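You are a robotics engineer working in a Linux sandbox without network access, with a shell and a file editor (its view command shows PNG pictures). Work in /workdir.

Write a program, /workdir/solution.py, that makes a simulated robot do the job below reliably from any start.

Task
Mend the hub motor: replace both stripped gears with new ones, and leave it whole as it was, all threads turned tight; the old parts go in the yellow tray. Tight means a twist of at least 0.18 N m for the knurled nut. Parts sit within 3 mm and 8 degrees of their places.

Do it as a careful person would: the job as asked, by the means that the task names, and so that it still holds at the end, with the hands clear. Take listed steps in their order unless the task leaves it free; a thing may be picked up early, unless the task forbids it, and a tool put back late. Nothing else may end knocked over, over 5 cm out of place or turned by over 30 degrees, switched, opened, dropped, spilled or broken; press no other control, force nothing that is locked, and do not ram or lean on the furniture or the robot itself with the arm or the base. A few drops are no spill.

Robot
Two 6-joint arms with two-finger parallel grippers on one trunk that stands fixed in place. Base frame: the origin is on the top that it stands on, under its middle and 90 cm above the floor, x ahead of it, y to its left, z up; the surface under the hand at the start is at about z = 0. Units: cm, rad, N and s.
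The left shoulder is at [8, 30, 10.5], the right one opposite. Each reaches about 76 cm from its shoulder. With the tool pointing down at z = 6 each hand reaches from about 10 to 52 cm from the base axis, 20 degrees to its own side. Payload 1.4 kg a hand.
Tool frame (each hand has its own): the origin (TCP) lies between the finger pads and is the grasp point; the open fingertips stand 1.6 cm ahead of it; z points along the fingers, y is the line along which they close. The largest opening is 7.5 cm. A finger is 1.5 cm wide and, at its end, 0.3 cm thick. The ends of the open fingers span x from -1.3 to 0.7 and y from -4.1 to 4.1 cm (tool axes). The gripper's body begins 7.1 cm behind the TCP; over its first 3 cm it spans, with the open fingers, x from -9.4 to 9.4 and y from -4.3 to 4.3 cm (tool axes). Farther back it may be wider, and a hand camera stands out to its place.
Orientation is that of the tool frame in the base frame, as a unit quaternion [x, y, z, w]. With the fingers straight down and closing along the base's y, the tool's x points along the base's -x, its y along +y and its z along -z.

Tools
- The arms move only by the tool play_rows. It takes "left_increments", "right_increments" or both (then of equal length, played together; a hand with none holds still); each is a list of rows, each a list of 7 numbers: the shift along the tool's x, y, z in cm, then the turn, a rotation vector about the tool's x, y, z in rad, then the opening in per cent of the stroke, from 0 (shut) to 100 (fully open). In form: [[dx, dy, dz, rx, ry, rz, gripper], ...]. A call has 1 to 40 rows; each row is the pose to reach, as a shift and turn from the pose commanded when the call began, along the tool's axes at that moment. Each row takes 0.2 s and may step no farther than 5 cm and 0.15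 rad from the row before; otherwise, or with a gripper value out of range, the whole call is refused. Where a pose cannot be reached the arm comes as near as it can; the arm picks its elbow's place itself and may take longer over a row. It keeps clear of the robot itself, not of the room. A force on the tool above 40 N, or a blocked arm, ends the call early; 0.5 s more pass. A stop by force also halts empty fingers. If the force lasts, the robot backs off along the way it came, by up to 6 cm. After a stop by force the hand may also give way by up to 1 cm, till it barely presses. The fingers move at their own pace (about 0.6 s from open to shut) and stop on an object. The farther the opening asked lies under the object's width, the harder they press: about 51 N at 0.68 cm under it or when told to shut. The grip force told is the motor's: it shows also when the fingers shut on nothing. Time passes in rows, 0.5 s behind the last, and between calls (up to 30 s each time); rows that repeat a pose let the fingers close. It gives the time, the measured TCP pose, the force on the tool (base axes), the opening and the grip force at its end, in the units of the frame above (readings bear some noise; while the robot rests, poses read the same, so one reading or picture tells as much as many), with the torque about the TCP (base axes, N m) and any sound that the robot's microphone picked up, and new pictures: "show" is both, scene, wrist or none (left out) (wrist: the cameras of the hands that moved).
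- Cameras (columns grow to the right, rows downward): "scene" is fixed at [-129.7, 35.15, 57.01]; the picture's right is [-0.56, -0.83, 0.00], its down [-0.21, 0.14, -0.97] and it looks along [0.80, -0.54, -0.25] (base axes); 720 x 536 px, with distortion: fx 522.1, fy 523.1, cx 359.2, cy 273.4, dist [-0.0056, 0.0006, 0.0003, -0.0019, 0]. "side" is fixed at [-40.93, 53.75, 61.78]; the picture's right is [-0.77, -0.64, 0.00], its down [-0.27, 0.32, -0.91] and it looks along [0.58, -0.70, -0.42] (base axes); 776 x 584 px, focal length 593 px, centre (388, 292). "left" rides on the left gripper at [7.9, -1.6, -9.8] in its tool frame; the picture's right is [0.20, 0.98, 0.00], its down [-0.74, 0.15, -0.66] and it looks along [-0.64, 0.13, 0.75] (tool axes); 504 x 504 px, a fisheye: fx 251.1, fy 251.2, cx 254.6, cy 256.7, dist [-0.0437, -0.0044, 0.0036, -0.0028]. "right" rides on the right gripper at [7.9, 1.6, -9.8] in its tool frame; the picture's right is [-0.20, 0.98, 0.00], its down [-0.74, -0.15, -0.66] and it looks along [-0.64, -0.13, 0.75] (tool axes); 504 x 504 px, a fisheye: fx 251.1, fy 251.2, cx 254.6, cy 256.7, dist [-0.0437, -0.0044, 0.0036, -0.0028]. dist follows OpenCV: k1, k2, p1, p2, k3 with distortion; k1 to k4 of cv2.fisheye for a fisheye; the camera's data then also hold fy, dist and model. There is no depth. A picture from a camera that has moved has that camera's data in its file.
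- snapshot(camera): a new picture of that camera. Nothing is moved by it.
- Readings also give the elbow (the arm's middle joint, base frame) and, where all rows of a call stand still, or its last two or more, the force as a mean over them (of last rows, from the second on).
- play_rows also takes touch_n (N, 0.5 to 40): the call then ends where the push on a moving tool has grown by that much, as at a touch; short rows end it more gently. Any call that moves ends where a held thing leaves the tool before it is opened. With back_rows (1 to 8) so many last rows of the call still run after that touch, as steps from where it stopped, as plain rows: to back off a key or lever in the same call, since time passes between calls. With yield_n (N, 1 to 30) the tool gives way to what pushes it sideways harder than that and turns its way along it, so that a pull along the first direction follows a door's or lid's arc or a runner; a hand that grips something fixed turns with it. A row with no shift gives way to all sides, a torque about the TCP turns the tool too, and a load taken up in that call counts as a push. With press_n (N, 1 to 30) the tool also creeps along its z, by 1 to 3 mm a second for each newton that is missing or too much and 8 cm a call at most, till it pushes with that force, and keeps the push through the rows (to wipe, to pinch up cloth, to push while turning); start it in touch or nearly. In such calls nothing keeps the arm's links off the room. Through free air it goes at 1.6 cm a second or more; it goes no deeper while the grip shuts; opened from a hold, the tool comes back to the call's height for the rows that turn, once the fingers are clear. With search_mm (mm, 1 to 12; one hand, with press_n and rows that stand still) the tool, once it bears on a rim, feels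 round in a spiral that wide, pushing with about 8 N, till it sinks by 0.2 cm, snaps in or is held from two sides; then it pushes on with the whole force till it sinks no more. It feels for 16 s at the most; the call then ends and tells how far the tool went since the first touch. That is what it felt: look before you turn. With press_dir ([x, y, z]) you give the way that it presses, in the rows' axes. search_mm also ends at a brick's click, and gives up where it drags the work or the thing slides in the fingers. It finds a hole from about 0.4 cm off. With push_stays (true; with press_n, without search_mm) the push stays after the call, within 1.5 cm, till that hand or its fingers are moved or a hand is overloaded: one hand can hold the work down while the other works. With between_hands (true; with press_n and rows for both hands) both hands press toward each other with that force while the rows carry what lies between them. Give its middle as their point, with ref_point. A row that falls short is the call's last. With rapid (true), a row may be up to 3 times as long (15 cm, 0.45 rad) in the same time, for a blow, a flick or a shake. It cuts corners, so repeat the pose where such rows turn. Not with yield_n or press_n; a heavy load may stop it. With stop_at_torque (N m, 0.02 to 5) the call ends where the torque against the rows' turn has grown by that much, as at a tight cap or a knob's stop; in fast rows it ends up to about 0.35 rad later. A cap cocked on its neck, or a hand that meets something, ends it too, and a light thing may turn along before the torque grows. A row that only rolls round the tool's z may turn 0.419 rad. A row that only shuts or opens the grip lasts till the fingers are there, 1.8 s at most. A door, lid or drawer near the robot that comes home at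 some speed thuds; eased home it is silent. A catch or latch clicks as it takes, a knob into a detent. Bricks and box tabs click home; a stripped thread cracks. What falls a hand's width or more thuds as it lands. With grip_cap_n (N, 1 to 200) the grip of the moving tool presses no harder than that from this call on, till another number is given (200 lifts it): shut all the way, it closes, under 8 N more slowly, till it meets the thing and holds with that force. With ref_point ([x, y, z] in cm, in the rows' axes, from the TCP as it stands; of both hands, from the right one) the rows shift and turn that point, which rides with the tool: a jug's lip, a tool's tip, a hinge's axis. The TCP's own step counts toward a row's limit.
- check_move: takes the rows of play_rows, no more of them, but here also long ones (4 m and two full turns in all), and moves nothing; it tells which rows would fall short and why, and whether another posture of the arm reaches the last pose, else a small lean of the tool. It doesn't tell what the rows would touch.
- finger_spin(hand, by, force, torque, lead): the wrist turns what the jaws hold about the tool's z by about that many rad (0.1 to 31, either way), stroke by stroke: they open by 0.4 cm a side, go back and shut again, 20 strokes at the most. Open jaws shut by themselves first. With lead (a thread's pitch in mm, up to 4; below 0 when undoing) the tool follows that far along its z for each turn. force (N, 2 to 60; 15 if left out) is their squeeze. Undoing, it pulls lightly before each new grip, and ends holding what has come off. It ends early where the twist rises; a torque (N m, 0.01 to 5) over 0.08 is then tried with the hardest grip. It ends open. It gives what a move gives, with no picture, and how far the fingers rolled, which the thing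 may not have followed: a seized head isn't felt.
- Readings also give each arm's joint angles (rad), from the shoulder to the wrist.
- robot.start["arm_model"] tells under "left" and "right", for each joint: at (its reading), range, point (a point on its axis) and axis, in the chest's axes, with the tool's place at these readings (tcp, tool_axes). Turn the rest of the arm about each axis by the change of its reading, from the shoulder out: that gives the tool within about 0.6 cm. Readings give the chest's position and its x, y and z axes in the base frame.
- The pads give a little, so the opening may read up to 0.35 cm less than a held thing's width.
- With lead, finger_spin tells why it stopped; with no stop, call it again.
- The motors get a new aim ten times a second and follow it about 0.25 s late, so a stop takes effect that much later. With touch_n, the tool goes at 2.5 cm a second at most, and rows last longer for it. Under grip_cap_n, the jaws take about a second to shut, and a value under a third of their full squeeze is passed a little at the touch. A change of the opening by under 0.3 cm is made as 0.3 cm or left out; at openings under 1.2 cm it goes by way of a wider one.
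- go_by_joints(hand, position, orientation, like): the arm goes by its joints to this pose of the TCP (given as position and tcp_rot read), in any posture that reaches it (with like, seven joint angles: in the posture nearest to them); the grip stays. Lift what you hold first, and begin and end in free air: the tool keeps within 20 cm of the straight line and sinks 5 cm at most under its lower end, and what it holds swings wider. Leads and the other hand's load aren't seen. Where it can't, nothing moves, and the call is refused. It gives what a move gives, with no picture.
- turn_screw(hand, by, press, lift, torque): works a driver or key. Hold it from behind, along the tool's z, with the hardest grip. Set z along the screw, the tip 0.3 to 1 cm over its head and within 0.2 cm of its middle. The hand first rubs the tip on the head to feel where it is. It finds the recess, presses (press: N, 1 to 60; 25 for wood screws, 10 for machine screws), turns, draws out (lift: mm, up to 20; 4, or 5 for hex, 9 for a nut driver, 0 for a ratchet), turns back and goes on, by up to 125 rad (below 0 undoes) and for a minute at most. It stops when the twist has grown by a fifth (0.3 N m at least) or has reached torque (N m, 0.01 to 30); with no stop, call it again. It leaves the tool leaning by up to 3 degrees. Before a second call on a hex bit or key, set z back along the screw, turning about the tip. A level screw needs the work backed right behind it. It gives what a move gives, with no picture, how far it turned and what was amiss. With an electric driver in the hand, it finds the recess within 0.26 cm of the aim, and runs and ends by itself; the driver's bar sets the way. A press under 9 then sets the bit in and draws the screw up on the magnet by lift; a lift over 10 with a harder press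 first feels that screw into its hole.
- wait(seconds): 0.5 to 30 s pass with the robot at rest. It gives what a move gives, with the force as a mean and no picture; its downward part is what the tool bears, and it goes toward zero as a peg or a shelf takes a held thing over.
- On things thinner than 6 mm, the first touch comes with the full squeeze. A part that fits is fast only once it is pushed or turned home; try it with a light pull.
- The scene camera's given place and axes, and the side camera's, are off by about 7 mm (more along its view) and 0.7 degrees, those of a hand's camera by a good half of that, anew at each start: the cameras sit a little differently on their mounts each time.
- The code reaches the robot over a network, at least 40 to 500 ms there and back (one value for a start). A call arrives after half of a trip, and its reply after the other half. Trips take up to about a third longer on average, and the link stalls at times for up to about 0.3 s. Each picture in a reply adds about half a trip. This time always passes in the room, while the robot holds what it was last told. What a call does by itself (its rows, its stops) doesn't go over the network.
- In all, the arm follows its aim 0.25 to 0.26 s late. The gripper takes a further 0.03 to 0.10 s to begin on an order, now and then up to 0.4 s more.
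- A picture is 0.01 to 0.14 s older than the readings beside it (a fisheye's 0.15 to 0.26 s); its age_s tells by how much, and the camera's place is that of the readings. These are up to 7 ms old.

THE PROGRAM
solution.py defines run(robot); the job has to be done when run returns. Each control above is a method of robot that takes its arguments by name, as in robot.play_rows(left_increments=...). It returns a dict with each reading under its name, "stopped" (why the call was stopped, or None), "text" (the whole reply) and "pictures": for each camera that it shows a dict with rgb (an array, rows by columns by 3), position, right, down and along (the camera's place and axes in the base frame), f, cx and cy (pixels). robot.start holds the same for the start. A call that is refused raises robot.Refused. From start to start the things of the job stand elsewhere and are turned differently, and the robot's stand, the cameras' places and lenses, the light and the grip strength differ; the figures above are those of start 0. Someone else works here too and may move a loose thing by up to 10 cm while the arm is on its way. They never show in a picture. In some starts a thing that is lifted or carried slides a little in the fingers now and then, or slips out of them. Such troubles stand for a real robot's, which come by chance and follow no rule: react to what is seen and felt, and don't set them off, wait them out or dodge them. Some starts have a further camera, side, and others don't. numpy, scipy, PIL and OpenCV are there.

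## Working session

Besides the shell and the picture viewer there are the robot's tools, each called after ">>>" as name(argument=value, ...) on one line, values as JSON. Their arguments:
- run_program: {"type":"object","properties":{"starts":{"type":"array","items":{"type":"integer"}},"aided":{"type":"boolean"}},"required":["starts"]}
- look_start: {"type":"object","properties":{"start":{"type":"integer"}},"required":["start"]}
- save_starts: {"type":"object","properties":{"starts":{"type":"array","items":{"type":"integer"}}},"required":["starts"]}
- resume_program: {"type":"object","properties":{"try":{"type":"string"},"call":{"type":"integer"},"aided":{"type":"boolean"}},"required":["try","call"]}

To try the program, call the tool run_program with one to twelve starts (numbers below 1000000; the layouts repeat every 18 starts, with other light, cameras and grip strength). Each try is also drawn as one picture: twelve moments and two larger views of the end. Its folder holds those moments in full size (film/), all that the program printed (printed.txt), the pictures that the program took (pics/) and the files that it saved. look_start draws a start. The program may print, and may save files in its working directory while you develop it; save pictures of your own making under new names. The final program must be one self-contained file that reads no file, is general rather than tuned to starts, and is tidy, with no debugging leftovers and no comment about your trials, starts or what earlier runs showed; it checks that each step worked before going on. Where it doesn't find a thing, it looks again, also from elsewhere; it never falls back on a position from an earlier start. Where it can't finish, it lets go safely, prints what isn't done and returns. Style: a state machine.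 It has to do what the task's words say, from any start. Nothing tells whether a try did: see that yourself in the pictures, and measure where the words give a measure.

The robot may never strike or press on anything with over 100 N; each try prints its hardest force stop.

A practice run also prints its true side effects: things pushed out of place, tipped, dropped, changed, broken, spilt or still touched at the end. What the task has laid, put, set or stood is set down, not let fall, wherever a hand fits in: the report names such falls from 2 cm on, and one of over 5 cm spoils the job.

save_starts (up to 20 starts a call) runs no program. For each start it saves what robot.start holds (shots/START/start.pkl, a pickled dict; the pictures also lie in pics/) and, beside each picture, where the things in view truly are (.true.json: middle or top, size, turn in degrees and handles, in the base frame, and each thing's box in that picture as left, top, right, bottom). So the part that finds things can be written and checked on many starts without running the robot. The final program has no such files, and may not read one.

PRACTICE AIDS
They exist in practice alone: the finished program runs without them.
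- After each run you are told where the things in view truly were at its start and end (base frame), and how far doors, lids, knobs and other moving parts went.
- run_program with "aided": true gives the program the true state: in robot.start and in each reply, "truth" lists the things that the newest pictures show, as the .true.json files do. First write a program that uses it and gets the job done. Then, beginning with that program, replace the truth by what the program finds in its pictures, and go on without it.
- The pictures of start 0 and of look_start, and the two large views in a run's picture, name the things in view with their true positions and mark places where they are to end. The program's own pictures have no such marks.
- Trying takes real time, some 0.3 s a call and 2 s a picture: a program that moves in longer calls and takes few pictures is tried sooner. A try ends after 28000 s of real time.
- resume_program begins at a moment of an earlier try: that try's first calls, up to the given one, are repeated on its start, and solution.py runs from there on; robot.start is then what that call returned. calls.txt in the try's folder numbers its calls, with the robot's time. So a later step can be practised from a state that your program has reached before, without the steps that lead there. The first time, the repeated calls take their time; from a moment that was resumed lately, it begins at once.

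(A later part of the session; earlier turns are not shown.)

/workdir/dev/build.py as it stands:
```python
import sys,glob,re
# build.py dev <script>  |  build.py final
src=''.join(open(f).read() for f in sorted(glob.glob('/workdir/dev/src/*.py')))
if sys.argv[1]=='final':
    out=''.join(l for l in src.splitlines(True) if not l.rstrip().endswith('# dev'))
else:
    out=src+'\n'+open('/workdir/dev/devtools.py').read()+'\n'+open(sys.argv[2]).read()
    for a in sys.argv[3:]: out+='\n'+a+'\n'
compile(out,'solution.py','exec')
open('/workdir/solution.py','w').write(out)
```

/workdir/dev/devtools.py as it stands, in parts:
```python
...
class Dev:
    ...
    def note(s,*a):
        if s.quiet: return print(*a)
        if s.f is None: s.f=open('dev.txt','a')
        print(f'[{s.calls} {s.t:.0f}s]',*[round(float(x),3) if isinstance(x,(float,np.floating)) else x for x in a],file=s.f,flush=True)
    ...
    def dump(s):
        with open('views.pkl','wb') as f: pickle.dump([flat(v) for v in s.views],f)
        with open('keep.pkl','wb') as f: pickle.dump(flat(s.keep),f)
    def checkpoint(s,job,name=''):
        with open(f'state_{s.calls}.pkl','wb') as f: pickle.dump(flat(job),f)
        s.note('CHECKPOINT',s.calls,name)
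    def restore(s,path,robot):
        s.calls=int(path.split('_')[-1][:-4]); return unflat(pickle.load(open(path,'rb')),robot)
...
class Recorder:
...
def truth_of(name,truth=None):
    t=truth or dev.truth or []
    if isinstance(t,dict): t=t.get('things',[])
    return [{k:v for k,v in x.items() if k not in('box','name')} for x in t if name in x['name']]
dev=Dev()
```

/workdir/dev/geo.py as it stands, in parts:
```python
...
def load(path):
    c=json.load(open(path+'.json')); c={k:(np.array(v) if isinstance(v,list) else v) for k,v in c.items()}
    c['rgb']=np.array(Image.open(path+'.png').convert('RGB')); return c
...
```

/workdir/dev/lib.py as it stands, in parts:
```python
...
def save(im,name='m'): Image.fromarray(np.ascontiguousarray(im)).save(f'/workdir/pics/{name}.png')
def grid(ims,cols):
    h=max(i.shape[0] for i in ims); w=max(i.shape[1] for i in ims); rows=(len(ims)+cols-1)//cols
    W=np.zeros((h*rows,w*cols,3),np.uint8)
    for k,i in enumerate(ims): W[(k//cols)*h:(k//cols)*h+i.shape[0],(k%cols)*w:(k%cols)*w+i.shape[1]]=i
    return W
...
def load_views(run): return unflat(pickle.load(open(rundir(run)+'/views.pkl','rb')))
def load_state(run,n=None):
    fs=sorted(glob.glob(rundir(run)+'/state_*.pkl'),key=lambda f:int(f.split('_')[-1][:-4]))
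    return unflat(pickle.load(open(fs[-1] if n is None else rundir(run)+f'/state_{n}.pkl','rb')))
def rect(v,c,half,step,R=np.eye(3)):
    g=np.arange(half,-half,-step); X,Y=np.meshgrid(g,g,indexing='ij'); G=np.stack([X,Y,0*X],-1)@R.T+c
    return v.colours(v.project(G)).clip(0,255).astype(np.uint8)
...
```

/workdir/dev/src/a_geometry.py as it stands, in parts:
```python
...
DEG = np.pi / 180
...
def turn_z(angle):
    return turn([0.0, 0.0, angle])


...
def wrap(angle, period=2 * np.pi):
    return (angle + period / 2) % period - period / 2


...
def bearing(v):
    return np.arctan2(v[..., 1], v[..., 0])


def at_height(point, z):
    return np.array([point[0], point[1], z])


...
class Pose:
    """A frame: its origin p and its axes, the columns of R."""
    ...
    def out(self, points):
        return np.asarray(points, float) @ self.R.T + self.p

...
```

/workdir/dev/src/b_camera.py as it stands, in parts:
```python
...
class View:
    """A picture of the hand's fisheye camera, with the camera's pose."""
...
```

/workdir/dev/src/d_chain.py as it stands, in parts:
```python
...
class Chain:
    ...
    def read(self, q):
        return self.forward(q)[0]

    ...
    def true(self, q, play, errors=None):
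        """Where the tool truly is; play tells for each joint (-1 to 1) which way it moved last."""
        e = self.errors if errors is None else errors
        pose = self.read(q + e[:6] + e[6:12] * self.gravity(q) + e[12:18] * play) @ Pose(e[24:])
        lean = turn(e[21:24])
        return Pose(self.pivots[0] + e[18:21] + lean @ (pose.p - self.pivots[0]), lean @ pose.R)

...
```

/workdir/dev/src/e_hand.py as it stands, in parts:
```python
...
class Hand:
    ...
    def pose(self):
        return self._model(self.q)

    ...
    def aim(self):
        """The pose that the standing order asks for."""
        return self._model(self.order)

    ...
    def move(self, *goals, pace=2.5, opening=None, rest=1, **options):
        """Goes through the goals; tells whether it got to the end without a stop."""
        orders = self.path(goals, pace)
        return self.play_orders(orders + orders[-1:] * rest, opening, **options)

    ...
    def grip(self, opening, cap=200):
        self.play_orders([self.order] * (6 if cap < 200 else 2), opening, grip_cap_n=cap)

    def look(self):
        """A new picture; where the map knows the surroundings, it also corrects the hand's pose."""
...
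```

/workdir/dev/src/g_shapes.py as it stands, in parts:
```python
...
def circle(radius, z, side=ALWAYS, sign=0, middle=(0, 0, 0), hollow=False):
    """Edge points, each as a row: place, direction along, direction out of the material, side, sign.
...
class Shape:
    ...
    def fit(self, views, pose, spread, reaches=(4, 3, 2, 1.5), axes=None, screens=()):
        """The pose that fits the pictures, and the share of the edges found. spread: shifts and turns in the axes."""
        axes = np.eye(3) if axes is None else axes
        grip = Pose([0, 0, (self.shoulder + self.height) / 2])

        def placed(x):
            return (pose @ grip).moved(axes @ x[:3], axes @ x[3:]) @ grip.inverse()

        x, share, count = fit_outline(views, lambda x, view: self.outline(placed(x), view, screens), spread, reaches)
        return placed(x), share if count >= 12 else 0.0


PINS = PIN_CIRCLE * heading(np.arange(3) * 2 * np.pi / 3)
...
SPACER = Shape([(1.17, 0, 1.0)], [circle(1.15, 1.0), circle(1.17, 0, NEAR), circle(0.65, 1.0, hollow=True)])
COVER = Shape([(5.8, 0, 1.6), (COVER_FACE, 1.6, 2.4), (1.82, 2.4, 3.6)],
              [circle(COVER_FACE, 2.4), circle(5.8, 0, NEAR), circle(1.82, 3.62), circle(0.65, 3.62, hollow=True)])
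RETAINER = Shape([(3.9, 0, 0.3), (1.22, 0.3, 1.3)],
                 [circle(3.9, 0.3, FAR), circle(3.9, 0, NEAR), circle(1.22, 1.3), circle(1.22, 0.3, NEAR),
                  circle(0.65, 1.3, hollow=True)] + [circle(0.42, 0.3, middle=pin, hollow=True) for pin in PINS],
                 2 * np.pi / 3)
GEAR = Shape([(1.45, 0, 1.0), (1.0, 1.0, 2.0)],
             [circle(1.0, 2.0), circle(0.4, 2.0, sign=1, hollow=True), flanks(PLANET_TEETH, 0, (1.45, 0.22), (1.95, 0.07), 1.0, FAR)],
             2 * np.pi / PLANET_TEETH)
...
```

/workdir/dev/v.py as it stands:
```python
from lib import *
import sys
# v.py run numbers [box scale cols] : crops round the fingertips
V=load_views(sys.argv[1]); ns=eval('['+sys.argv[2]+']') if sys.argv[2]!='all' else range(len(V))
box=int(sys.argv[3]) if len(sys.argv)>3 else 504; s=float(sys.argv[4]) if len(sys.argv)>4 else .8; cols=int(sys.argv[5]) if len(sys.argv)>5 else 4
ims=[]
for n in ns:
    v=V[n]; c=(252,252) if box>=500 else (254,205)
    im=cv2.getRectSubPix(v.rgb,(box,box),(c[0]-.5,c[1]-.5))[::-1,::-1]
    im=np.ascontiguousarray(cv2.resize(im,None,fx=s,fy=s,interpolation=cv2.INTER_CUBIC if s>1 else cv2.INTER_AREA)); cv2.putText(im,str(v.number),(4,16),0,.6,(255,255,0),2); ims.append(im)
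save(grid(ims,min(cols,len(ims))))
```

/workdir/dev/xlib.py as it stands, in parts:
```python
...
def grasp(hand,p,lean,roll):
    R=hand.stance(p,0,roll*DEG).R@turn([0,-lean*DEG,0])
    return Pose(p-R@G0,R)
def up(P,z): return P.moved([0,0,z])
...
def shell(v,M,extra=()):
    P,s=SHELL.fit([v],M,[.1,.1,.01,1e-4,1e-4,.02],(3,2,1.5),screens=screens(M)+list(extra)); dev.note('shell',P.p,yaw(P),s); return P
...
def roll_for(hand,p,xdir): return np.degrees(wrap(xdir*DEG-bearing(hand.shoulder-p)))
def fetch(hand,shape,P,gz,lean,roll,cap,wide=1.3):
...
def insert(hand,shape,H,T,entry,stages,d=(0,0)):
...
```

```bash
cd /workdir/dev; grep -v "view\|look\|  at " ../runs/015_start0/dev.txt | cut -c1-400 | sed 's/ \+/ /g'; python v.py 015 all 200 1.2 6
```

```text
[356 0s] shell [32. 6.35 -0.43] -89.678 0.556
[359 600s] found [38.22 16.05 0.79] 99.056 0.806
[361 602s] found [38.23 16.04 0.79] 98.983 0.75
[364 608s] inhand [ 0.1 -0.24 -0.05] [ 0.26 -0.94 0.17] 0.886 world [38.21 16.02 0.79] 98.792 0.977
[366 610s] inhand [ 3.27 -1.08 0.18] [0.89 0.44 0.17] 0.667 world [37.39 16.09 2.13] 98.565 1.927
[370 615s] inhand [-0.24 0.33 -0.03] [-0.1 0.86 3.74] 0.0 world [34.53 7.9 8.21] 99.079 0.864
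[370 615s] TEST (0, 0) lag [1.67 1.47 0. ] aimtilt 0.729
[371 617s] now 2.8 [-1.21 -0.97 25.44] -0.746 0.695 [ 4.5 -2.8 1.7]
[372 619s] now 1.7 [-0.36 0.44 14.72] -0.5 0.477 [ 3.3 -2.1 0.5]
[373 621s] now 0.4 [ 0.48 -0.09 3.15] -0.421 0.34 [ 1.3 -1.4 0.5]
[374 622s] now -0.4 [ 0.53 -0.21 1.54] -0.314 0.307 [ 3.9 -3.9 5.9]
[375 622s] inhand [-0.58 0.22 -0.04] [0.07 0.01 3.06] 0.0 world [34.66 7.8 5.17] 99.747 0.214
[378 626s] shell [31.98 6.44 -0.43] -89.455 0.631
[378 626s] [{'centre': [31.7, 3.3, 6.4], 'size': [3.8, 3.9, 2.0], 'yaw': -90.0, 'tilt': 0, 'foot_top_z': [5.4, 7.4]}, {'centre': [29.1, 7.8, 6.4], 'size': [3.8, 3.9, 2.0], 'yaw': -166.0, 'tilt': 0, 'foot_top_z': [5.4, 7.4]}, {'centre': [38.1, 15.9, 2.2], 'size': [3.8, 3.9, 2.0], 'yaw': 86.0, 'tilt': 0, 'foot_top_z': [1.2, 3.2]}]
[379 631s] CHECKPOINT 379 
[381 632s] found [25.08 46.88 -0.42] -5.835 0.694
[383 634s] found [25.08 46.92 -0.41] -6.023 0.685
[386 638s] inhand [-0.82 1.07 -0.43] [-0.9 -0.26 -0.88] 0.697 world [25.06 47.05 -0.34] -4.934 0.685
[388 641s] inhand [ 0.44 0.03 -0.41] [-0.01 0.26 0.37] 0.709 world [24.79 46.7 1.74] -5.454 1.267
[392 649s] inhand [ 0.11 -0.13 -0.26] [ 0.52 0.02 -0.01] 0.695 world [31.99 6.56 12.97] -89.721 0.675
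[392 649s] TEST (0.25, 0) lag [1.7 0.67 0. ] aimtilt 0.432
[393 651s] now 5.8 [ 1.56 -0.1 58.44] -0.257 0.405 [ 0.4 0.1 -0.2]
[394 653s] now 4.8 [ 1.36 -0.01 47.74] -0.226 0.577 [0.3 0.4 0.2]
[395 655s] now 3 [ 1.07 -0.02 28.41] -0.159 0.729 [ 0.8 -0.4 0.4]
[396 657s] now 1 [ 1.16 -0.23 9.11] -0.245 0.578 [1.6 0.1 0.4]
[397 658s] now 0.3 [ 1.08 -0.26 2.99] -0.155 0.5 [-0.2 -0.4 0.1]
[398 660s] now -0.4 [ 1.11 -0.24 -1.17] -0.172 0.456 [ 1.1 -0.8 3.5]
[399 660s] inhand [-0.43 -0.19 -0.07] [-0.33 0. -0.3 ] 0.422 world [32.05 6.34 6.93] -89.141 0.476
[403 666s] inhand [ 0.64 0.19 -0.19] [0.87 0.22 0.94] 0.698 world [31.84 6.61 12.83] -90.798 0.948
[403 666s] TEST (0, 0.2) lag [1.85 1.73 0. ] aimtilt 0.374
[404 668s] now 5.8 [ 0. 2.18 56.54] -0.528 0.618 [ 0.8 -1.6 0.8]
[405 670s] now 4.8 [-0.04 2.29 53.95] -0.526 0.452 [ 1.5 -0.9 4.9]
[406 670s] inhand [ 0.09 -0.14 -0.18] [-0.75 -0.53 -0.61] 0.75 world [31.91 6.67 12.44] -89.301 0.957
[410 674s] inhand [-0.03 0.03 0.07] [0.21 0.18 0.01] 0.675 world [31.98 6.39 13.04] -89.631 0.567
[410 674s] TEST (0, 0) lag [0.45 0.66 0. ] aimtilt 0.406
[411 676s] now 5.8 [-0.66 0.09 55.38] -0.202 0.65 [ 2.5 -2. 1.3]
[412 678s] now 4.8 [-0.23 0.08 45.81] -0.159 0.334 [ 1.5 -1.2 2. ]
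[413 680s] now 3 [-0.32 0.37 27.65] -0.172 0.511 [ 1.2 -1.3 -0.2]
[414 682s] now 1 [-0.41 0.59 8.29] -0.073 0.466 [ 1.6 -1.1 0. ]
[415 684s] now 0.3 [-0.47 -0.04 2.44] -0.181 0.366 [ 1.5 -1.3 0.9]
[416 685s] now -0.4 [ 0.05 -0.51 -0.64] -0.186 0.309 [ 2.2 -2. 3.1]
[417 685s] inhand [-0.2 0.07 -0.11] [ 0.03 0.37 -0.93] 0.461 world [31.93 6.41 6.95] -88.782 0.517
[420 689s] [{'centre': [31.8, 6.3, 8.0], 'size': [7.8, 7.8, 1.3], 'yaw': -90.0, 'tilt': 6, 'foot_top_z': [6.8, 9.1]}]
[420 689s] CHECKPOINT 420 
```

View /workdir/pics/m.png

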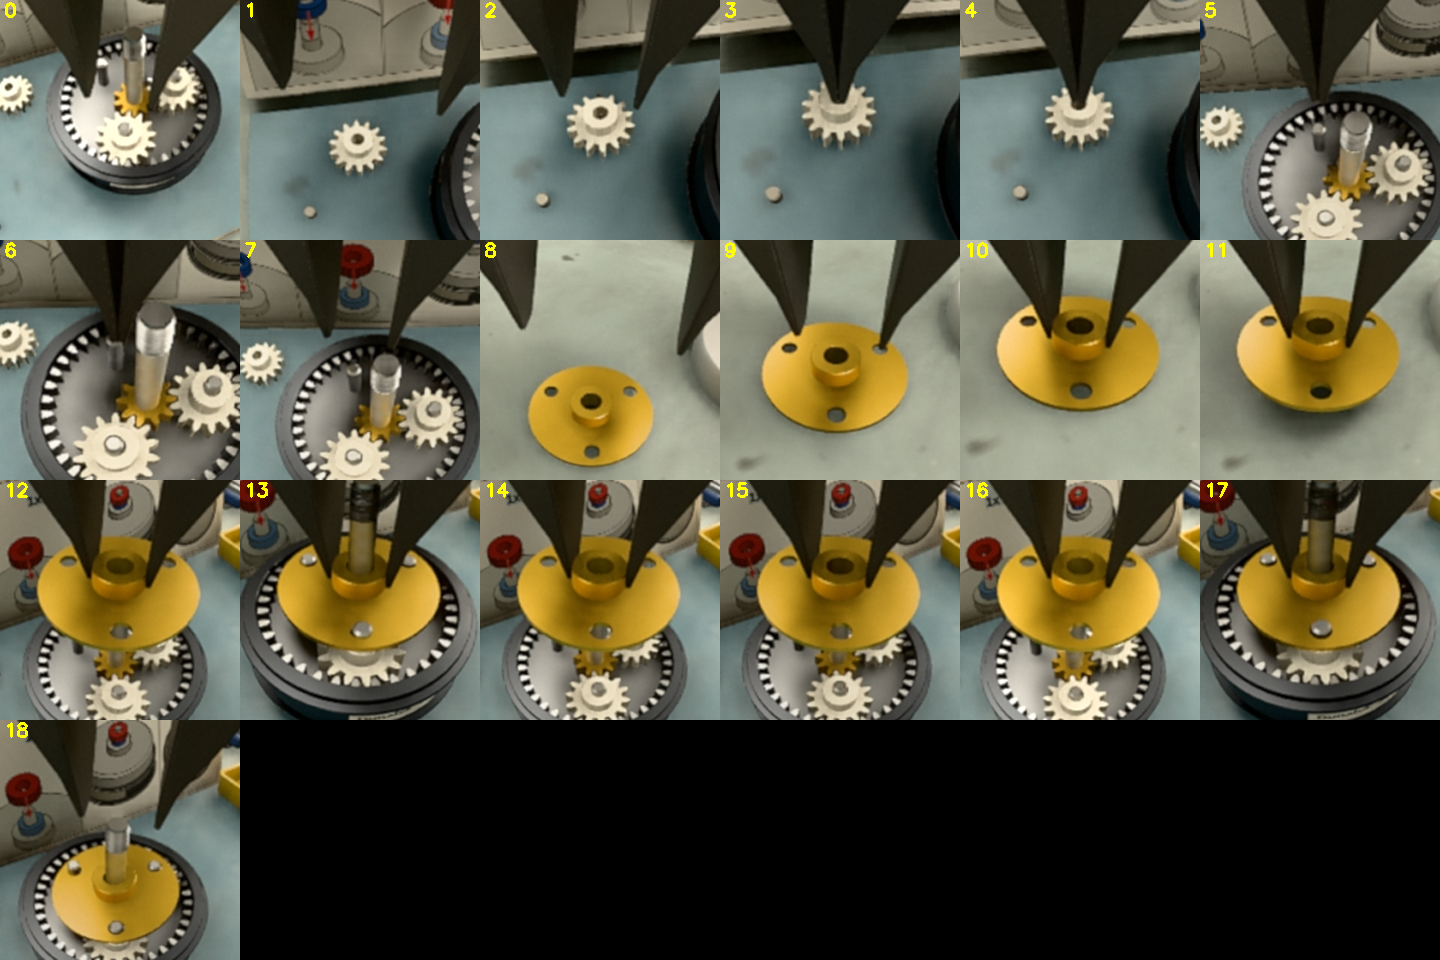

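```bash
cd /workdir/dev; grep "  at " ../runs/015_start0/dev.txt | head -8| cut -c1-200 | sed 's/ \+/ /g'; python - <<'E'
import json
d=json.load(open('/workdir/shots/0/pics/000_side.true.json'))
t=d if isinstance(d,list) else d.get('things',d)
for x in t: print({k:v for k,v in x.items() if k!='box'})
E
python v.py 015 "1,2,3" 504 1 3
```

```text
[357 598s] at [27.9 13.78 13.78] lag [-1.33 -1.94 -1.24] [0.2 0.3 0.1] F [ 2.2 -1.4 1.5] Tz 0.03 w 2.81 0.1 
[358 600s] at [37.94 15.83 9.81] lag [-4.1 -1.83 4.5 ] [ 0. -0.4 -0.4] F [-5.2 0.9 0.7] Tz 0.03 w 7.45 0.1 
[360 602s] at [38. 15.92 6.37] lag [-3.09 -1.05 10.09] [ 0.3 -0.3 0.1] F [-0.6 -0.3 5.2] Tz 0.05 w 3.28 0.0 
[362 605s] at [38.75 15.94 4.99] lag [ 1.12 -1.75 26.34] [ 0.7 -2.6 -0.1] F [-2.1 -0.4 12.2] Tz 0.11 w 3.27 0.0 
[363 608s] at [38.14 15.92 4.51] lag [-4.92 -1.97 21.52] [ 0.1 -1. -0.1] F [-6.2 -0.2 8.6] Tz 0.02 w 0.07 0.1 
[365 610s] at [37.71 15.96 6. ] lag [-6.31 -0.57 1.22] [ 0.5 0.7 -0.1] F [-4.3 0.8 -1.1] Tz 0.05 w 0.08 0.1 
[367 612s] at [38.06 15.86 11.59] lag [-3.16 -1.37 -1.97] [ 0.3 0.4 -0.3] F [-7.9 2.3 -3.6] Tz 0.06 w 0.08 0.1 
[368 614s] at [34.67 7.55 12.63] lag [-1.77 -1.35 -1.31] [-0.4 0.1 -0.8] F [-3. 1.1 -1.8] Tz -0.02 w 0.08 0.2 {'the left forearm leant on something, up to 7 N': ''}
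{'name': 'planet gear', 'centre': [23.5, 15.0, 2.2], 'size': [3.8, 3.9, 2.0], 'yaw': -175.0, 'tilt': 0, 'foot_top_z': [1.2, 3.2]}
{'name': 'planet gear', 'centre': [38.1, 15.9, 2.2], 'size': [3.8, 3.9, 2.0], 'yaw': 86.0, 'tilt': 0, 'foot_top_z': [1.2, 3.2]}
{'name': 'motor cover', 'centre': [31.8, 6.3, 8.6], 'size': [11.6, 11.6, 3.6], 'yaw': -90.0, 'tilt': 0, 'foot_top_z': [6.8, 10.4]}
{'name': 'seal spacer', 'centre': [31.8, 6.3, 10.9], 'size': [2.4, 2.4, 1.0], 'yaw': -90.0, 'tilt': 0, 'foot_top_z': [10.4, 11.4]}
{'name': 'knurled nut', 'centre': [31.8, 6.3, 11.9], 'size': [3.0, 3.0, 1.1], 'yaw': -90.0, 'tilt': 0, 'foot_top_z': [11.4, 12.5]}
{'name': 'yellow tray', 'top': [36.2, -21.1, 1.6], 'size': [11.8, 8.8], 'yaw': -90.0}
{'name': 'scrap tray', 'centre': [36.2, -21.1, 2.7], 'size': [13.0, 10.0, 3.0], 'yaw': -90.0, 'tilt': 0, 'foot_top_z': [1.2, 4.2]}
{'name': 'crimp press sliding table', 'centre': [54.0, -36.0, 3.8], 'handles': [[47.5, -36.0, 4.6]], 'moves': 'slides', 'axis': [-1.0, 0.0, 0.0], 'now': 12.0, 'shut_open': [0.0, 12.0]}
{'name': 'wheel hub bearing', 'centre': [32.0, -47.0, 4.1], 'moves': 'slides', 'axis': [0.0, 0.0, -1.0], 'now': 0.0, 'shut_open': [0.0, 0.7]}
{'name': 'wheel hub', 'centre': [32.0, -47.0, 1.9], 'size': [6.8, 6.8, 3.8], 'yaw': 0.0, 'tilt': 0, 'foot_top_z': [0.0, 3.8]}
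{'name': 'motor shell', 'centre': [31.8, 6.3, 7.3], 'size': [12.4, 12.4, 11.3], 'yaw': -90.0, 'tilt': 0, 'foot_top_z': [1.6, 12.9]}
{'name': 'programmer speed limit dial', 'centre': [59.5, -12.2, 6.6], 'handles': [[59.2, -12.2, 7.3]], 'moves': 'turns', 'axis': [0.3, 0.0, -0.95], 'pivot': [59.8, -12.2, 5.6], 'now': 0.0, 'shut_open': [0.0, 120.0]}
{'name': 'crimp press ram', 'centre': [66.5, -36.0, 16.7], 'moves': 'slides', 'axis': [0.0, 0.0, -1.0], 'now': -0.0, 'shut_open': [0.0, 3.6]}
{'name': 'pack charger mode dial', 'centre': [58.8, 25.3, 7.4], 'handles': [[58.6, 25.3, 8.1]], 'moves': 'turns', 'axis': [0.37, 0.0, -0.93], 'pivot': [59.2, 25.3, 6.4], 'now': 0.0, 'shut_open': [0.0, 120.0]}
{'name': 'wheel hub bearing', 'centre': [26.0, -56.0, 4.1], 'moves': 'slides', 'axis': [0.0, 0.0, -1.0], 'now': 0.0, 'shut_open': [0.0, 0.7]}
{'name': 'wheel hub', 'centre': [26.0, -56.0, 1.9], 'size': [6.8, 6.8, 3.8], 'yaw': 0.0, 'tilt': 0, 'foot_top_z': [0.0, 3.8]}
```

View /workdir/pics/m.png

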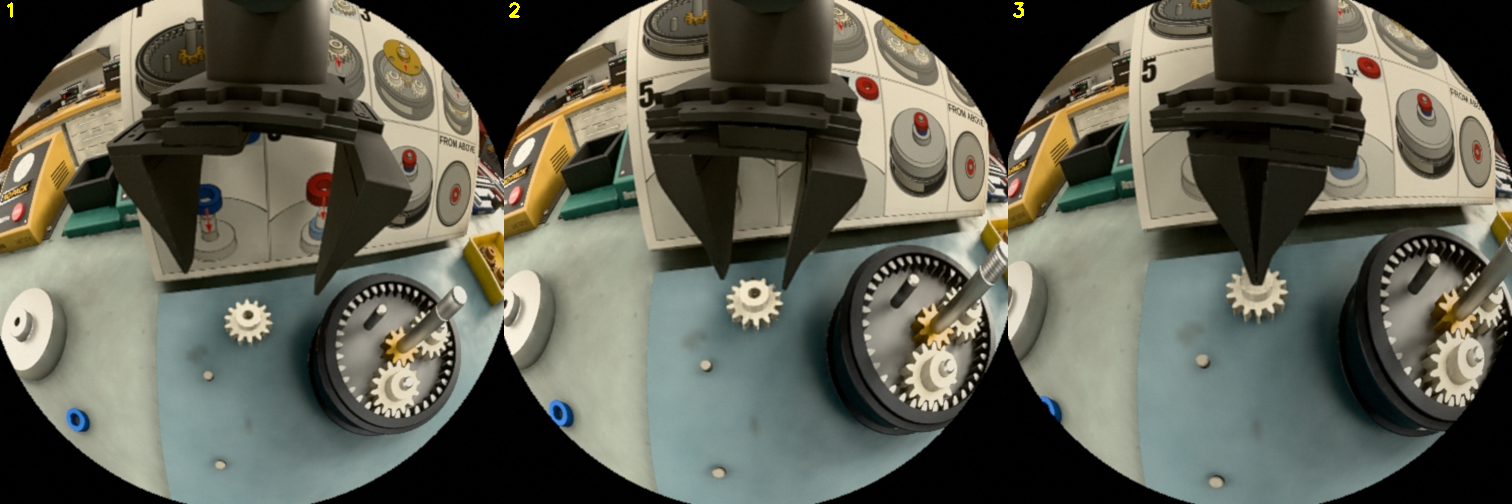

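View /workdir/runs/015_start0/film.png

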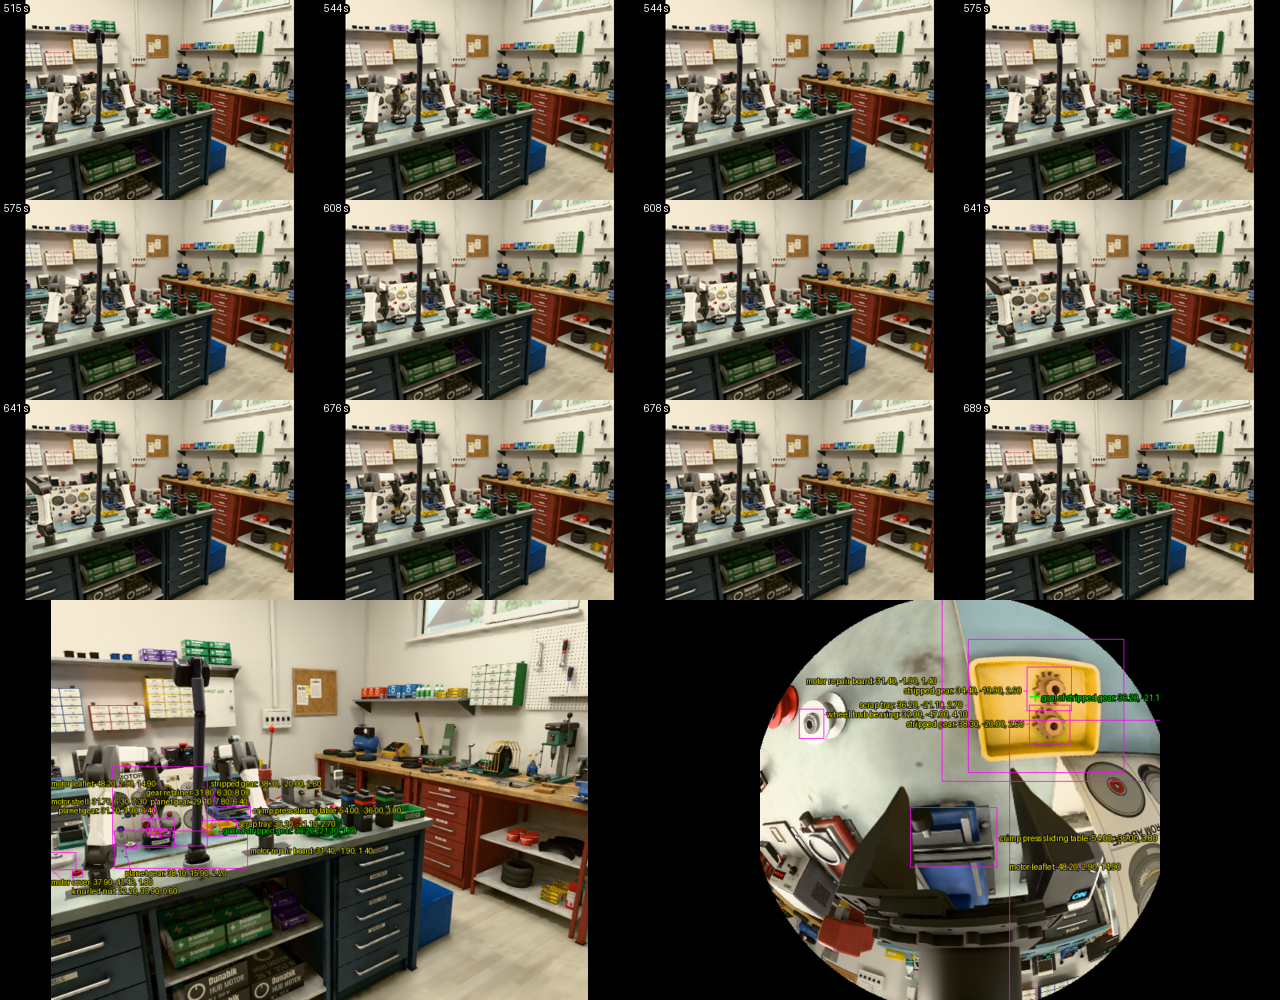

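```bash
cd /workdir/dev; cat > f14.py <<'E'
from lib import *
import json
for v in load_views('015'):
    t=truth_of('leaflet',v.truth)
    if t: print(t); break
seen={}
for s in range(18):
    for f in glob.glob(f'/workdir/shots/{s}/pics/*.true.json'):
        d=json.load(open(f)); t=d if isinstance(d,list) else d.get('things',d)
        for x in t:
            if 'planet' in x['name'] or 'leaflet' in x['name']: seen.setdefault(s,set()).add((x['name'][:4],tuple(x['centre']),x.get('tilt')))
for s in seen: print(s,sorted(seen[s]))
S=load_state('010'); m=S['hand'].map; b=S['face'][2]-9.2
sd=np.sqrt(np.linalg.eigvalsh(m.covariance)[:,-1]); used=np.zeros(len(sd),bool); used[m.index]=True
ok=used&(sd<.6); print(len(sd),used.sum(),ok.sum())
im=np.full((900,1500,3),255,np.uint8)
for p,s in zip(m.points[ok],sd[ok]):
    h=np.clip((p[2]-b)/30,0,1); col=(int(255*h),int(160*(1-h)),0) if p[2]-b>1.8 else (0,0,255)
    cv2.circle(im,(int(450-8*p[1]+100),int(880-10*p[0])),2,col,-1)
    if -20<p[1]<26: cv2.circle(im,(int(900+10*(p[0]-10)),int(800-10*(p[2]-b))),2,col,-1)
save(im)
E
python f14.py
```

```text
[{'centre': [48.2, 3.0, 14.9], 'size': [42.0, 10.5, 29.8], 'yaw': -90.0, 'tilt': 0, 'foot_top_z': [0.0, 29.8]}]
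0 [('plan', (23.5, 15.0, 2.2), 0), ('plan', (38.1, 15.9, 2.2), 0)]
1 [('plan', (20.5, 17.4, 2.2), 0), ('plan', (23.3, 26.3, 1.0), 0)]
2 [('plan', (22.1, 16.7, 2.2), 0), ('plan', (30.6, 15.6, 2.2), 0)]
3 [('plan', (21.1, 20.7, 2.2), 0), ('plan', (29.2, 16.6, 2.2), 0)]
4 [('moto', (48.2, 3.0, 14.9), 0), ('plan', (25.3, 23.1, 2.2), 0), ('plan', (36.9, 17.4, 2.2), 0)]
5 [('plan', (19.8, 9.1, 2.0), 38), ('plan', (24.0, 21.2, 2.2), 0)]
6 [('plan', (26.5, 15.7, 2.2), 0), ('plan', (33.8, 16.4, 2.2), 0)]
7 [('plan', (21.3, 17.7, 2.2), 0), ('plan', (29.6, 26.1, 1.0), 0)]
8 [('plan', (22.2, 21.5, 2.2), 0), ('plan', (30.2, 16.7, 2.2), 0)]
9 [('moto', (48.2, 3.0, 14.9), 0), ('plan', (21.6, 16.1, 2.2), 0), ('plan', (25.8, 26.2, 1.0), 0)]
10 [('plan', (24.3, 21.3, 2.2), 0), ('plan', (30.4, 20.7, 2.2), 0)]
11 [('plan', (20.8, 12.4, 2.2), 0), ('plan', (25.9, 22.0, 2.2), 0)]
12 [('plan', (28.2, 21.2, 2.2), 0), ('plan', (38.0, 15.8, 2.2), 0)]
13 [('moto', (48.2, 3.0, 14.9), 0), ('plan', (27.4, 26.4, 1.0), 0), ('plan', (37.7, 16.9, 2.2), 0)]
14 [('moto', (48.2, 3.0, 14.9), 0), ('plan', (22.6, 14.7, 2.2), 0), ('plan', (28.7, 22.3, 2.2), 0)]
15 [('plan', (25.9, 21.9, 2.2), 0), ('plan', (33.9, 19.6, 2.2), 0)]
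16 [('plan', (29.9, 18.5, 2.2), 0), ('plan', (34.8, 15.4, 2.2), 0)]
17 [('moto', (48.2, 3.0, 14.9), 0), ('plan', (23.7, 22.9, 2.2), 0), ('plan', (33.8, 19.5, 2.2), 0)]
486 477 396
```

View /workdir/pics/m.png

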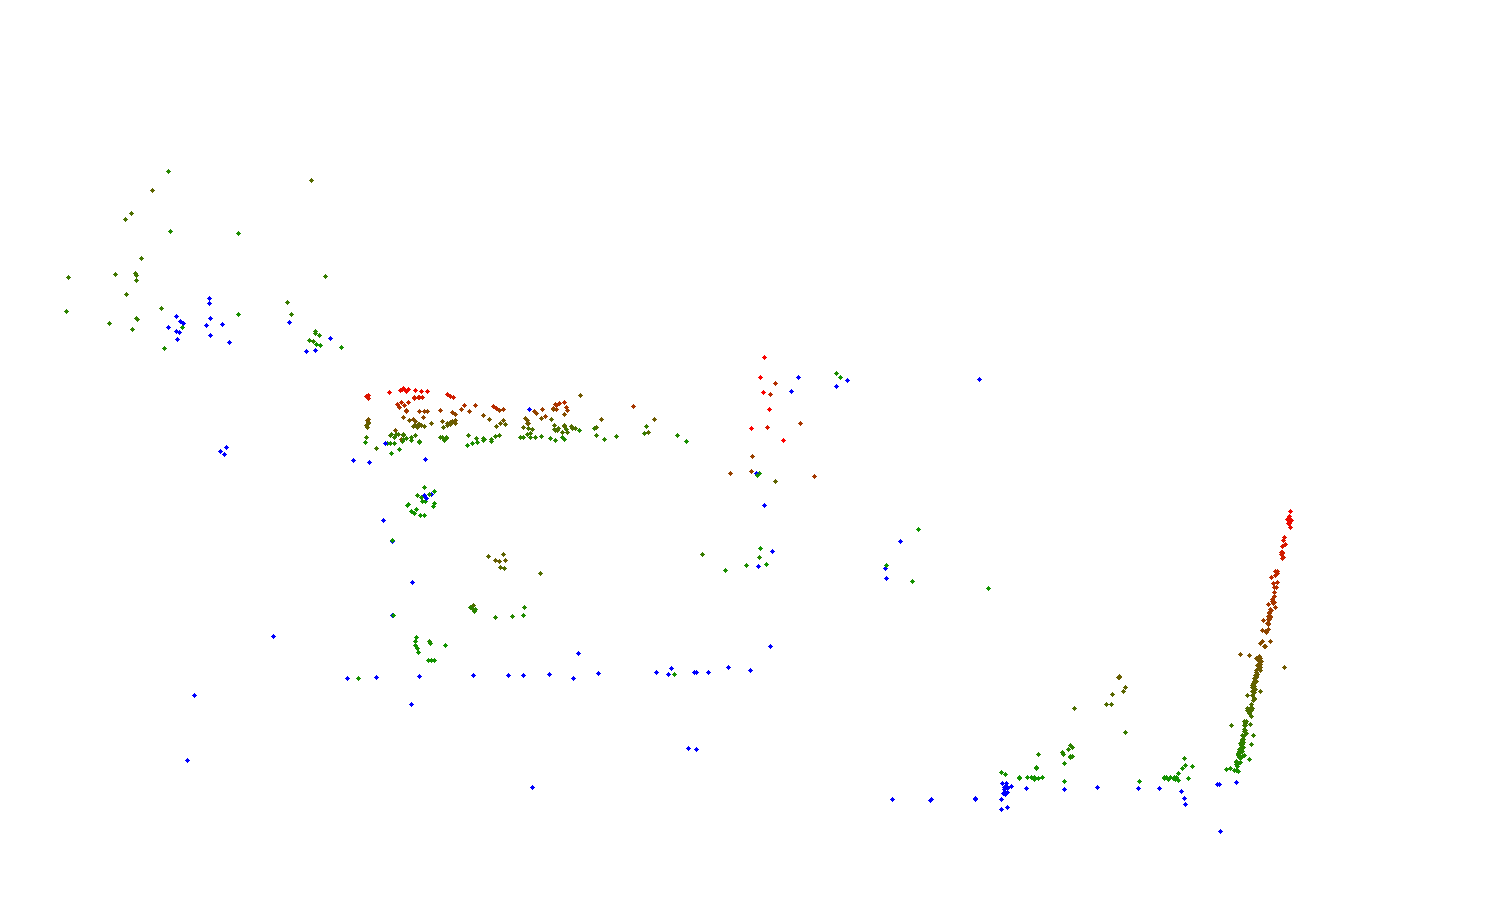

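```bash
cd /workdir/dev; cat > f15.py <<'E'
from lib import *
ims=[]
for s in (5,10,11,15,17,1,9,4,2,14):
    d=pickle.load(open(f'/workdir/shots/{s}/start.pkl','rb')); v=View(d['pictures']['left'])
    ims.append(rect(v,np.array([27,17,2.]),12,.08)); cv2.putText(ims[-1],str(s),(4,16),0,.6,(255,255,0),2)
save(grid(ims,5))
E
python f15.py
```

```text
(no output)
```

View /workdir/pics/m.png

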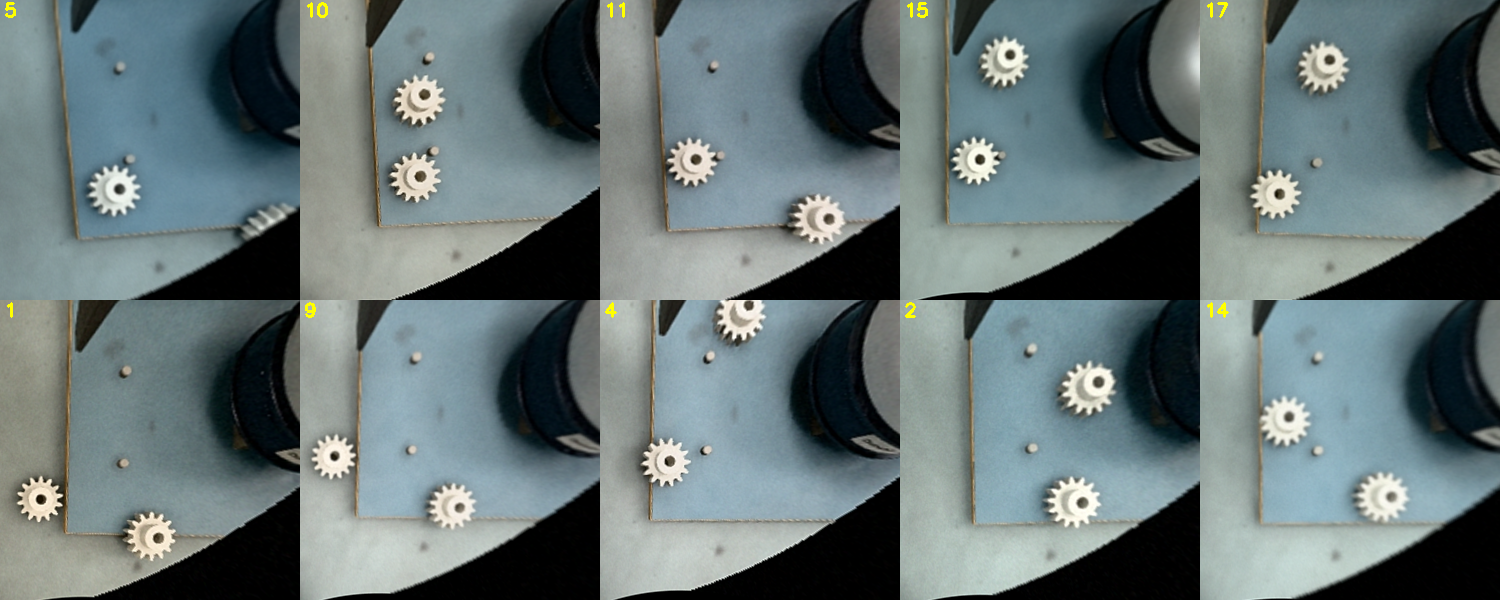

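```bash
cd /workdir/dev; cat > x10.py <<'E'
exec(open('/workdir/dev/xlib.py').read())
def run(robot):
    robot=Recorder(robot)
    try:
        S=dev.restore('/workdir/runs/014_start0/state_355.pkl',robot); hand,face,M=[S[k] for k in 'hand face M'.split()]
        b=face[2]-9.2; per=GEAR.period
        M=shell(hand.look(),M)
        k=1; phi=bearing(PINS[k]@M.R.T); T=Pose(M.out(PINS[k]+[0,0,5.4]),turn_z(phi+per*(.5+[0,1/3,-1/3][k])))
        hand.move(grasp(hand,np.array([28,14,13.]),3,10))
        G=Pose([38.22,16.03,b+1.2],turn_z((86+180/14)*DEG))
        xdir=np.degrees(phi+135*DEG+wrap(bearing(G.R[:,0])-bearing(T.R[:,0]),per)-4*per)
        hand.move(grasp(hand,np.array([32,16,12.]),0,roll_for(hand,G.p,xdir)))
        H=fetch(hand,GEAR,G,1.68,0,roll_for(hand,G.p,xdir),30)
        hand.move(up(hand.aim,6),grasp(hand,np.array([34,13,12.]),0,22)); H=insert(hand,GEAR,H,T,2.5,(2.8,1.7,.4,-.4))
        hand.grip(2.8); hand.move(up(hand.aim,4),pace=1); M=shell(hand.look(),M); dev.note(truth_of('planet'))
        hand.move(grasp(hand,np.array([34,14,13.]),3,10),grasp(hand,np.array([26,40,13.]),3,0))
        for shape,P,gz,lean,cap,seat,name in ((RETAINER,Pose([25.1,46.8,b],turn_z(-6*DEG)),1.05,15,30,7.4,'retainer'),(COVER,Pose([37.9,41.5,b]),3.2,15,40,6.8,'cover'),(SPACER,Pose([29.1,32.9,b]),.8,12,15,10.4,'spacer')):
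            hand.move(grasp(hand,at_height(P.p,13),lean,0))
            H=fetch(hand,shape,P,gz,lean,0,cap)
            hand.move(up(hand.aim,8),grasp(hand,np.array([29,20,14.5+gz]),lean,0),grasp(hand,at_height(M.p,14.5+gz),lean,0))
            T=Pose(M.out([0,0,seat]),M.R); e=12.9-seat+(-2.0 if shape is COVER else 0)
            H=insert(hand,shape,H,T,e,(e+.3,e-.7,e/2,.3,-.4))
            hand.move(Pose(hand.pose.p,hand.aim.R))
            hand.grip(2*shape.hub+1); hand.move(grasp(hand,at_height(M.p,14.5),lean,0),pace=1); hand.look(); dev.note(truth_of(name))
            S['M']=M; dev.checkpoint(S)
    finally:
        dev.dump()
E
python build.py dev x10.py
```

```text
(no output)
```

>>> resume_program(try="014_start0", call=355, aided=true)

```text
start 0: the program ran to its end; ended at 730 s after 91 calls; force stops 0; side effects: none; picture: runs/016_start0/film.png
truly, at the start (base frame, cm): planet gear middle [23.5, 15.0, 2.2], turned -175.0 degrees; planet gear middle [38.1, 15.9, 2.2], turned 86.0 degrees; motor cover middle [31.8, 6.3, 8.6], turned -90.0 degrees; seal spacer middle [31.8, 6.3, 10.9], turned -90.0 degrees; knurled nut middle [31.8, 6.3, 11.9], turned -90.0 degrees; yellow tray top [36.2, -21.1, 1.6], turned -90.0 degrees; scrap tray middle [36.2, -21.1, 2.7], turned -90.0 degrees; crimp press sliding table middle [54.0, -36.0, 3.8], slid to 12.0 (shut 0.0, open 12.0); wheel hub bearing middle [32.0, -47.0, 4.1], slid to 0.0 (shut 0.0, open 0.7); wheel hub middle [32.0, -47.0, 1.9], turned 0.0 degrees; motor shell middle [31.8, 6.3, 7.3], turned -90.0 degrees; programmer speed limit dial middle [59.5, -12.2, 6.6], turned to 0.0 degrees (shut 0.0, open 120.0); crimp press ram middle [66.5, -36.0, 16.7], slid to -0.0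 (shut 0.0, open 3.6); pack charger mode dial middle [58.8, 25.3, 7.4], turned to 0.0 degrees (shut 0.0, open 120.0); wheel hub bearing middle [26.0, -56.0, 4.1], slid to 0.0 (shut 0.0, open 0.7); wheel hub middle [26.0, -56.0, 1.9], turned 0.0 degrees
truly, at the end (base frame, cm): planet gear middle [31.7, 3.3, 6.4], turned -90.0 degrees; planet gear middle [29.2, 7.7, 6.4], turned -166.0 degrees; planet gear middle [34.3, 7.8, 6.4], turned -169.0 degrees; gear retainer middle [31.7, 6.2, 8.0], turned -90.0 degrees; motor cover middle [31.8, 6.3, 8.6], turned -93.0 degrees; seal spacer middle [31.7, 6.3, 10.9], turned -94.0 degrees; knurled nut middle [22.2, 35.9, 0.6], turned -97.0 degrees; stripped gear middle [38.3, -20.0, 2.6], turned 86.0 degrees; stripped gear middle [34.4, -19.9, 2.6], turned -72.0 degrees; yellow tray top [36.2, -21.1, 1.6], turned -90.0 degrees; motor shell middle [31.7, 6.3, 7.3], turned -90.0 degrees; scrap tray middle [36.2, -21.1, 2.7], turned -90.0 degrees; motor leaflet middle [48.2, 3.0, 14.9], turned -90.0 degrees; motor repair board middle [31.4, -1.9, 1.4], turned -90.0 degrees; crimp press sliding table middle [54.0, -36.0, 3.8], slid to 12.0 (shut 0.0, open 12.0); wheel hub bearing middle [32.0, -47.0, 4.1], slid to 0.0 (shut 0.0, open 0.7)
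truly, parts that move: crimp press sliding table slides from 0 (shut) to 120 (open) mm: 120 at the start, 120 to 120 on the way, 120 at the end; wheel hub bearing slides from 0 (shut) to 7 (open) mm: 0 at the start, 0 to 0 on the way, 0 at the end; programmer speed limit dial turns from 0 (shut) to 120 (open) degrees: 0 at the start, 0 to 0 on the way, 0 at the end; crimp press ram slides from 0 (shut) to 36 (open) mm: -0 at the start, -0 to -0 on the way, -0 at the end; pack charger mode dial turns from 0 (shut) to 120 (open) degrees: 0 at the start, 0 to 0 on the way, 0 at the end; service bench left top drawer slides from 0 (shut) to 368 (open) mm: 0 at the start, 0 to 0 on the way, 0 at the end; load tester load button slides from 0 (shut) to 3 (open) mm: -0 at the start, -0 to -0 on the way, -0 at the end
```

```bash
cd /workdir/dev; grep -v "view\|look\|  at " ../runs/016_start0/dev.txt | cut -c1-400 | sed 's/ \+/ /g'; grep "{'the" ../runs/016_start0/dev.txt; python v.py 016 all 200 1.0 7
```

```text
[356 0s] shell [31.99 6.35 -0.43] -89.689 0.544
[360 604s] found [38.17 16.06 0.79] 99.469 0.776
[362 606s] found [38.18 16.03 0.79] 99.497 0.73
[365 610s] inhand [ 0.87 -0.6 0.04] [-0.37 -1.62 -1.16] 0.667 world [38.17 16.14 0.78] 100.659 1.666
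[367 612s] inhand [ 0.08 0.02 -0.02] [-0.18 -0.08 0.15] 0.775 world [38.01 16.02 2.99] 100.277 1.706
[371 620s] inhand [-0.02 0.02 -0.01] [-0.21 -0.07 -0.16] 0.675 world [34.58 7.62 8.14] -153.632 0.379
[371 620s] TEST (0, 0) lag [0.37 0.26 0. ] aimtilt 0.204
[372 622s] now 2.8 [-1.81 -1.47 26.77] -0.102 0.349 [ 2. -1.6 1.3]
[373 624s] now 1.7 [-0.27 -1.88 25.12] -0.079 0.654 [ 3.6 -3.3 6.3]
[374 624s] inhand [ 0.06 -0.12 -0.05] [ 0.29 -0.09 0.08] 0.775 world [34.45 7.66 7.54] -154.218 0.749
[377 628s] shell [31.98 6.39 -0.43] -89.501 0.591
[377 628s] [{'centre': [31.7, 3.3, 6.4], 'size': [3.8, 3.9, 2.0], 'yaw': -90.0, 'tilt': 0, 'foot_top_z': [5.4, 7.4]}, {'centre': [29.1, 7.8, 6.4], 'size': [3.8, 3.9, 2.0], 'yaw': -166.0, 'tilt': 0, 'foot_top_z': [5.4, 7.4]}, {'centre': [34.0, 7.5, 8.4], 'size': [3.8, 3.9, 2.0], 'yaw': -165.0, 'tilt': 32, 'foot_top_z': [6.2, 10.6]}]
[381 635s] found [25.06 46.88 -0.42] -5.804 0.682
[383 637s] found [25.08 46.89 -0.41] -5.821 0.636
[386 641s] inhand [-0.1 0.06 -0.37] [-0.25 0.17 0.52] 0.67 world [25.07 46.9 -0.37] -6.256 0.413
[388 644s] inhand [ 0.23 -0. -0.22] [-0.34 -0.01 -0.42] 0.675 world [25.02 46.79 1.79] -5.707 0.947
[392 652s] inhand [ 0.06 -0.19 -0.26] [ 0.46 -0.11 -0.08] 0.699 world [31.72 6.3 12.93] -89.886 0.7
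[392 652s] TEST (0, 0) lag [0.97 0.43 0. ] aimtilt 0.594
[393 654s] now 5.8 [-0.84 -1.43 57.24] -0.407 0.331 [1. 0.1 0.5]
[394 655s] now 4.8 [-0.62 -1.44 45.57] -0.391 0.377 [ 4.4 -3.7 3.7]
[395 658s] now 2.75 [-0.66 -0.68 24.83] -0.352 0.574 [ 4. -1.4 1.5]
[396 660s] now 0.3 [ 1.23 -0.57 19.37] -0.284 1.43 [ 1.1 -2.1 11.1]
[397 660s] inhand [-0.04 0.15 -0.24] [-0.72 -0.48 0.66] 0.518 world [32.08 6.39 9. ] -90.239 2.375
[401 665s] [{'centre': [31.7, 6.2, 8.0], 'size': [7.8, 7.8, 1.3], 'yaw': -90.0, 'tilt': 0, 'foot_top_z': [7.4, 8.6]}]
[401 665s] CHECKPOINT 401 
[404 671s] found [37.77 41.59 -0.41] -3.419 0.721
[406 673s] found [37.78 41.58 -0.4 ] -4.695 0.752
[409 677s] inhand [ 0.01 0.72 -0.16] [-0.11 0.16 0.62] 0.792 world [37.75 41.65 -0.39] -5.264 0.313
[411 680s] inhand [-0.1 0. 0.07] [ 0.02 -0.25 -0.1 ] 0.851 world [37.17 41.32 1.26] -5.095 1.572
[415 688s] inhand [-0.13 0.02 -0.19] [-0.07 -0.33 -0.31] 0.822 world [31.56 6.53 10.48] -66.783 1.708
[415 688s] TEST (0, 0) lag [2.53 0.04 0. ] aimtilt 0.264
[416 689s] now 4.4 [-2.18 0.36 41.21] 22.617 1.128 [ 0. -1.2 -1. ]
[417 691s] now 3.4 [-1.71 0.61 39.8 ] 22.555 0.192 [ 1.6 -0.9 5.7]
[418 691s] inhand [ 0.04 -0.04 -0.06] [ 0. -0.01 -0.1 ] 0.822 world [31.75 6.38 10.48] -66.984 0.126
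[422 695s] [{'centre': [31.8, 6.3, 8.6], 'size': [11.6, 11.6, 3.6], 'yaw': -93.0, 'tilt': 0, 'foot_top_z': [6.8, 10.4]}]
[422 695s] CHECKPOINT 422 
[425 700s] found [28.98 32.91 -0.41] 0.007 0.62
[427 702s] found [29.04 32.89 -0.41] 0.005 0.52
[430 707s] inhand [-0.39 -1.17 -0.04] [-0.26 0.48 1.54] 0.73 world [29.09 32.78 -0.4 ] -1.441 0.754
[432 710s] inhand [ 0.06 -0.14 -0.04] [ 0.11 0.71 -0.66] 0.711 world [29.04 32.75 1.77] -0.684 1.631
[436 717s] inhand [-0.1 0.77 -0.03] [ 0.2 -0.95 -0.3 ] 0.541 world [31.94 6.5 12.91] -49.331 0.311
[436 717s] TEST (0, 0) lag [0.99 0.97 0. ] aimtilt 0.849
[437 718s] now 2.8 [-0.29 1.51 27.8 ] 40.046 0.185 [0.3 0.8 0.3]
[438 720s] now 1.8 [ 1.09 0.15 18.06] 40.036 0.402 [ 0.8 -0.9 1.6]
[439 721s] now 1.25 [ 1.04 0.27 11.59] 40.037 0.237 [ 0.9 -0.8 0.8]
[440 723s] now 0.3 [0.64 0.02 2.66] 39.93 0.166 [ 1.1 -0.6 0.8]
[441 725s] now -0.4 [ 0.67 -0.28 -0.97] 39.832 0.214 [ 4.1 -2.8 4. ]
[442 725s] inhand [ 0.01 -0.73 -0.06] [-0.2 0.6 1.87] 0.622 world [32.02 6.32 9.91] -51.38 0.599
[446 730s] [{'centre': [31.7, 6.3, 10.9], 'size': [2.4, 2.4, 1.0], 'yaw': -94.0, 'tilt': 0, 'foot_top_z': [10.4, 11.4]}]
[446 730s] CHECKPOINT 446 
```

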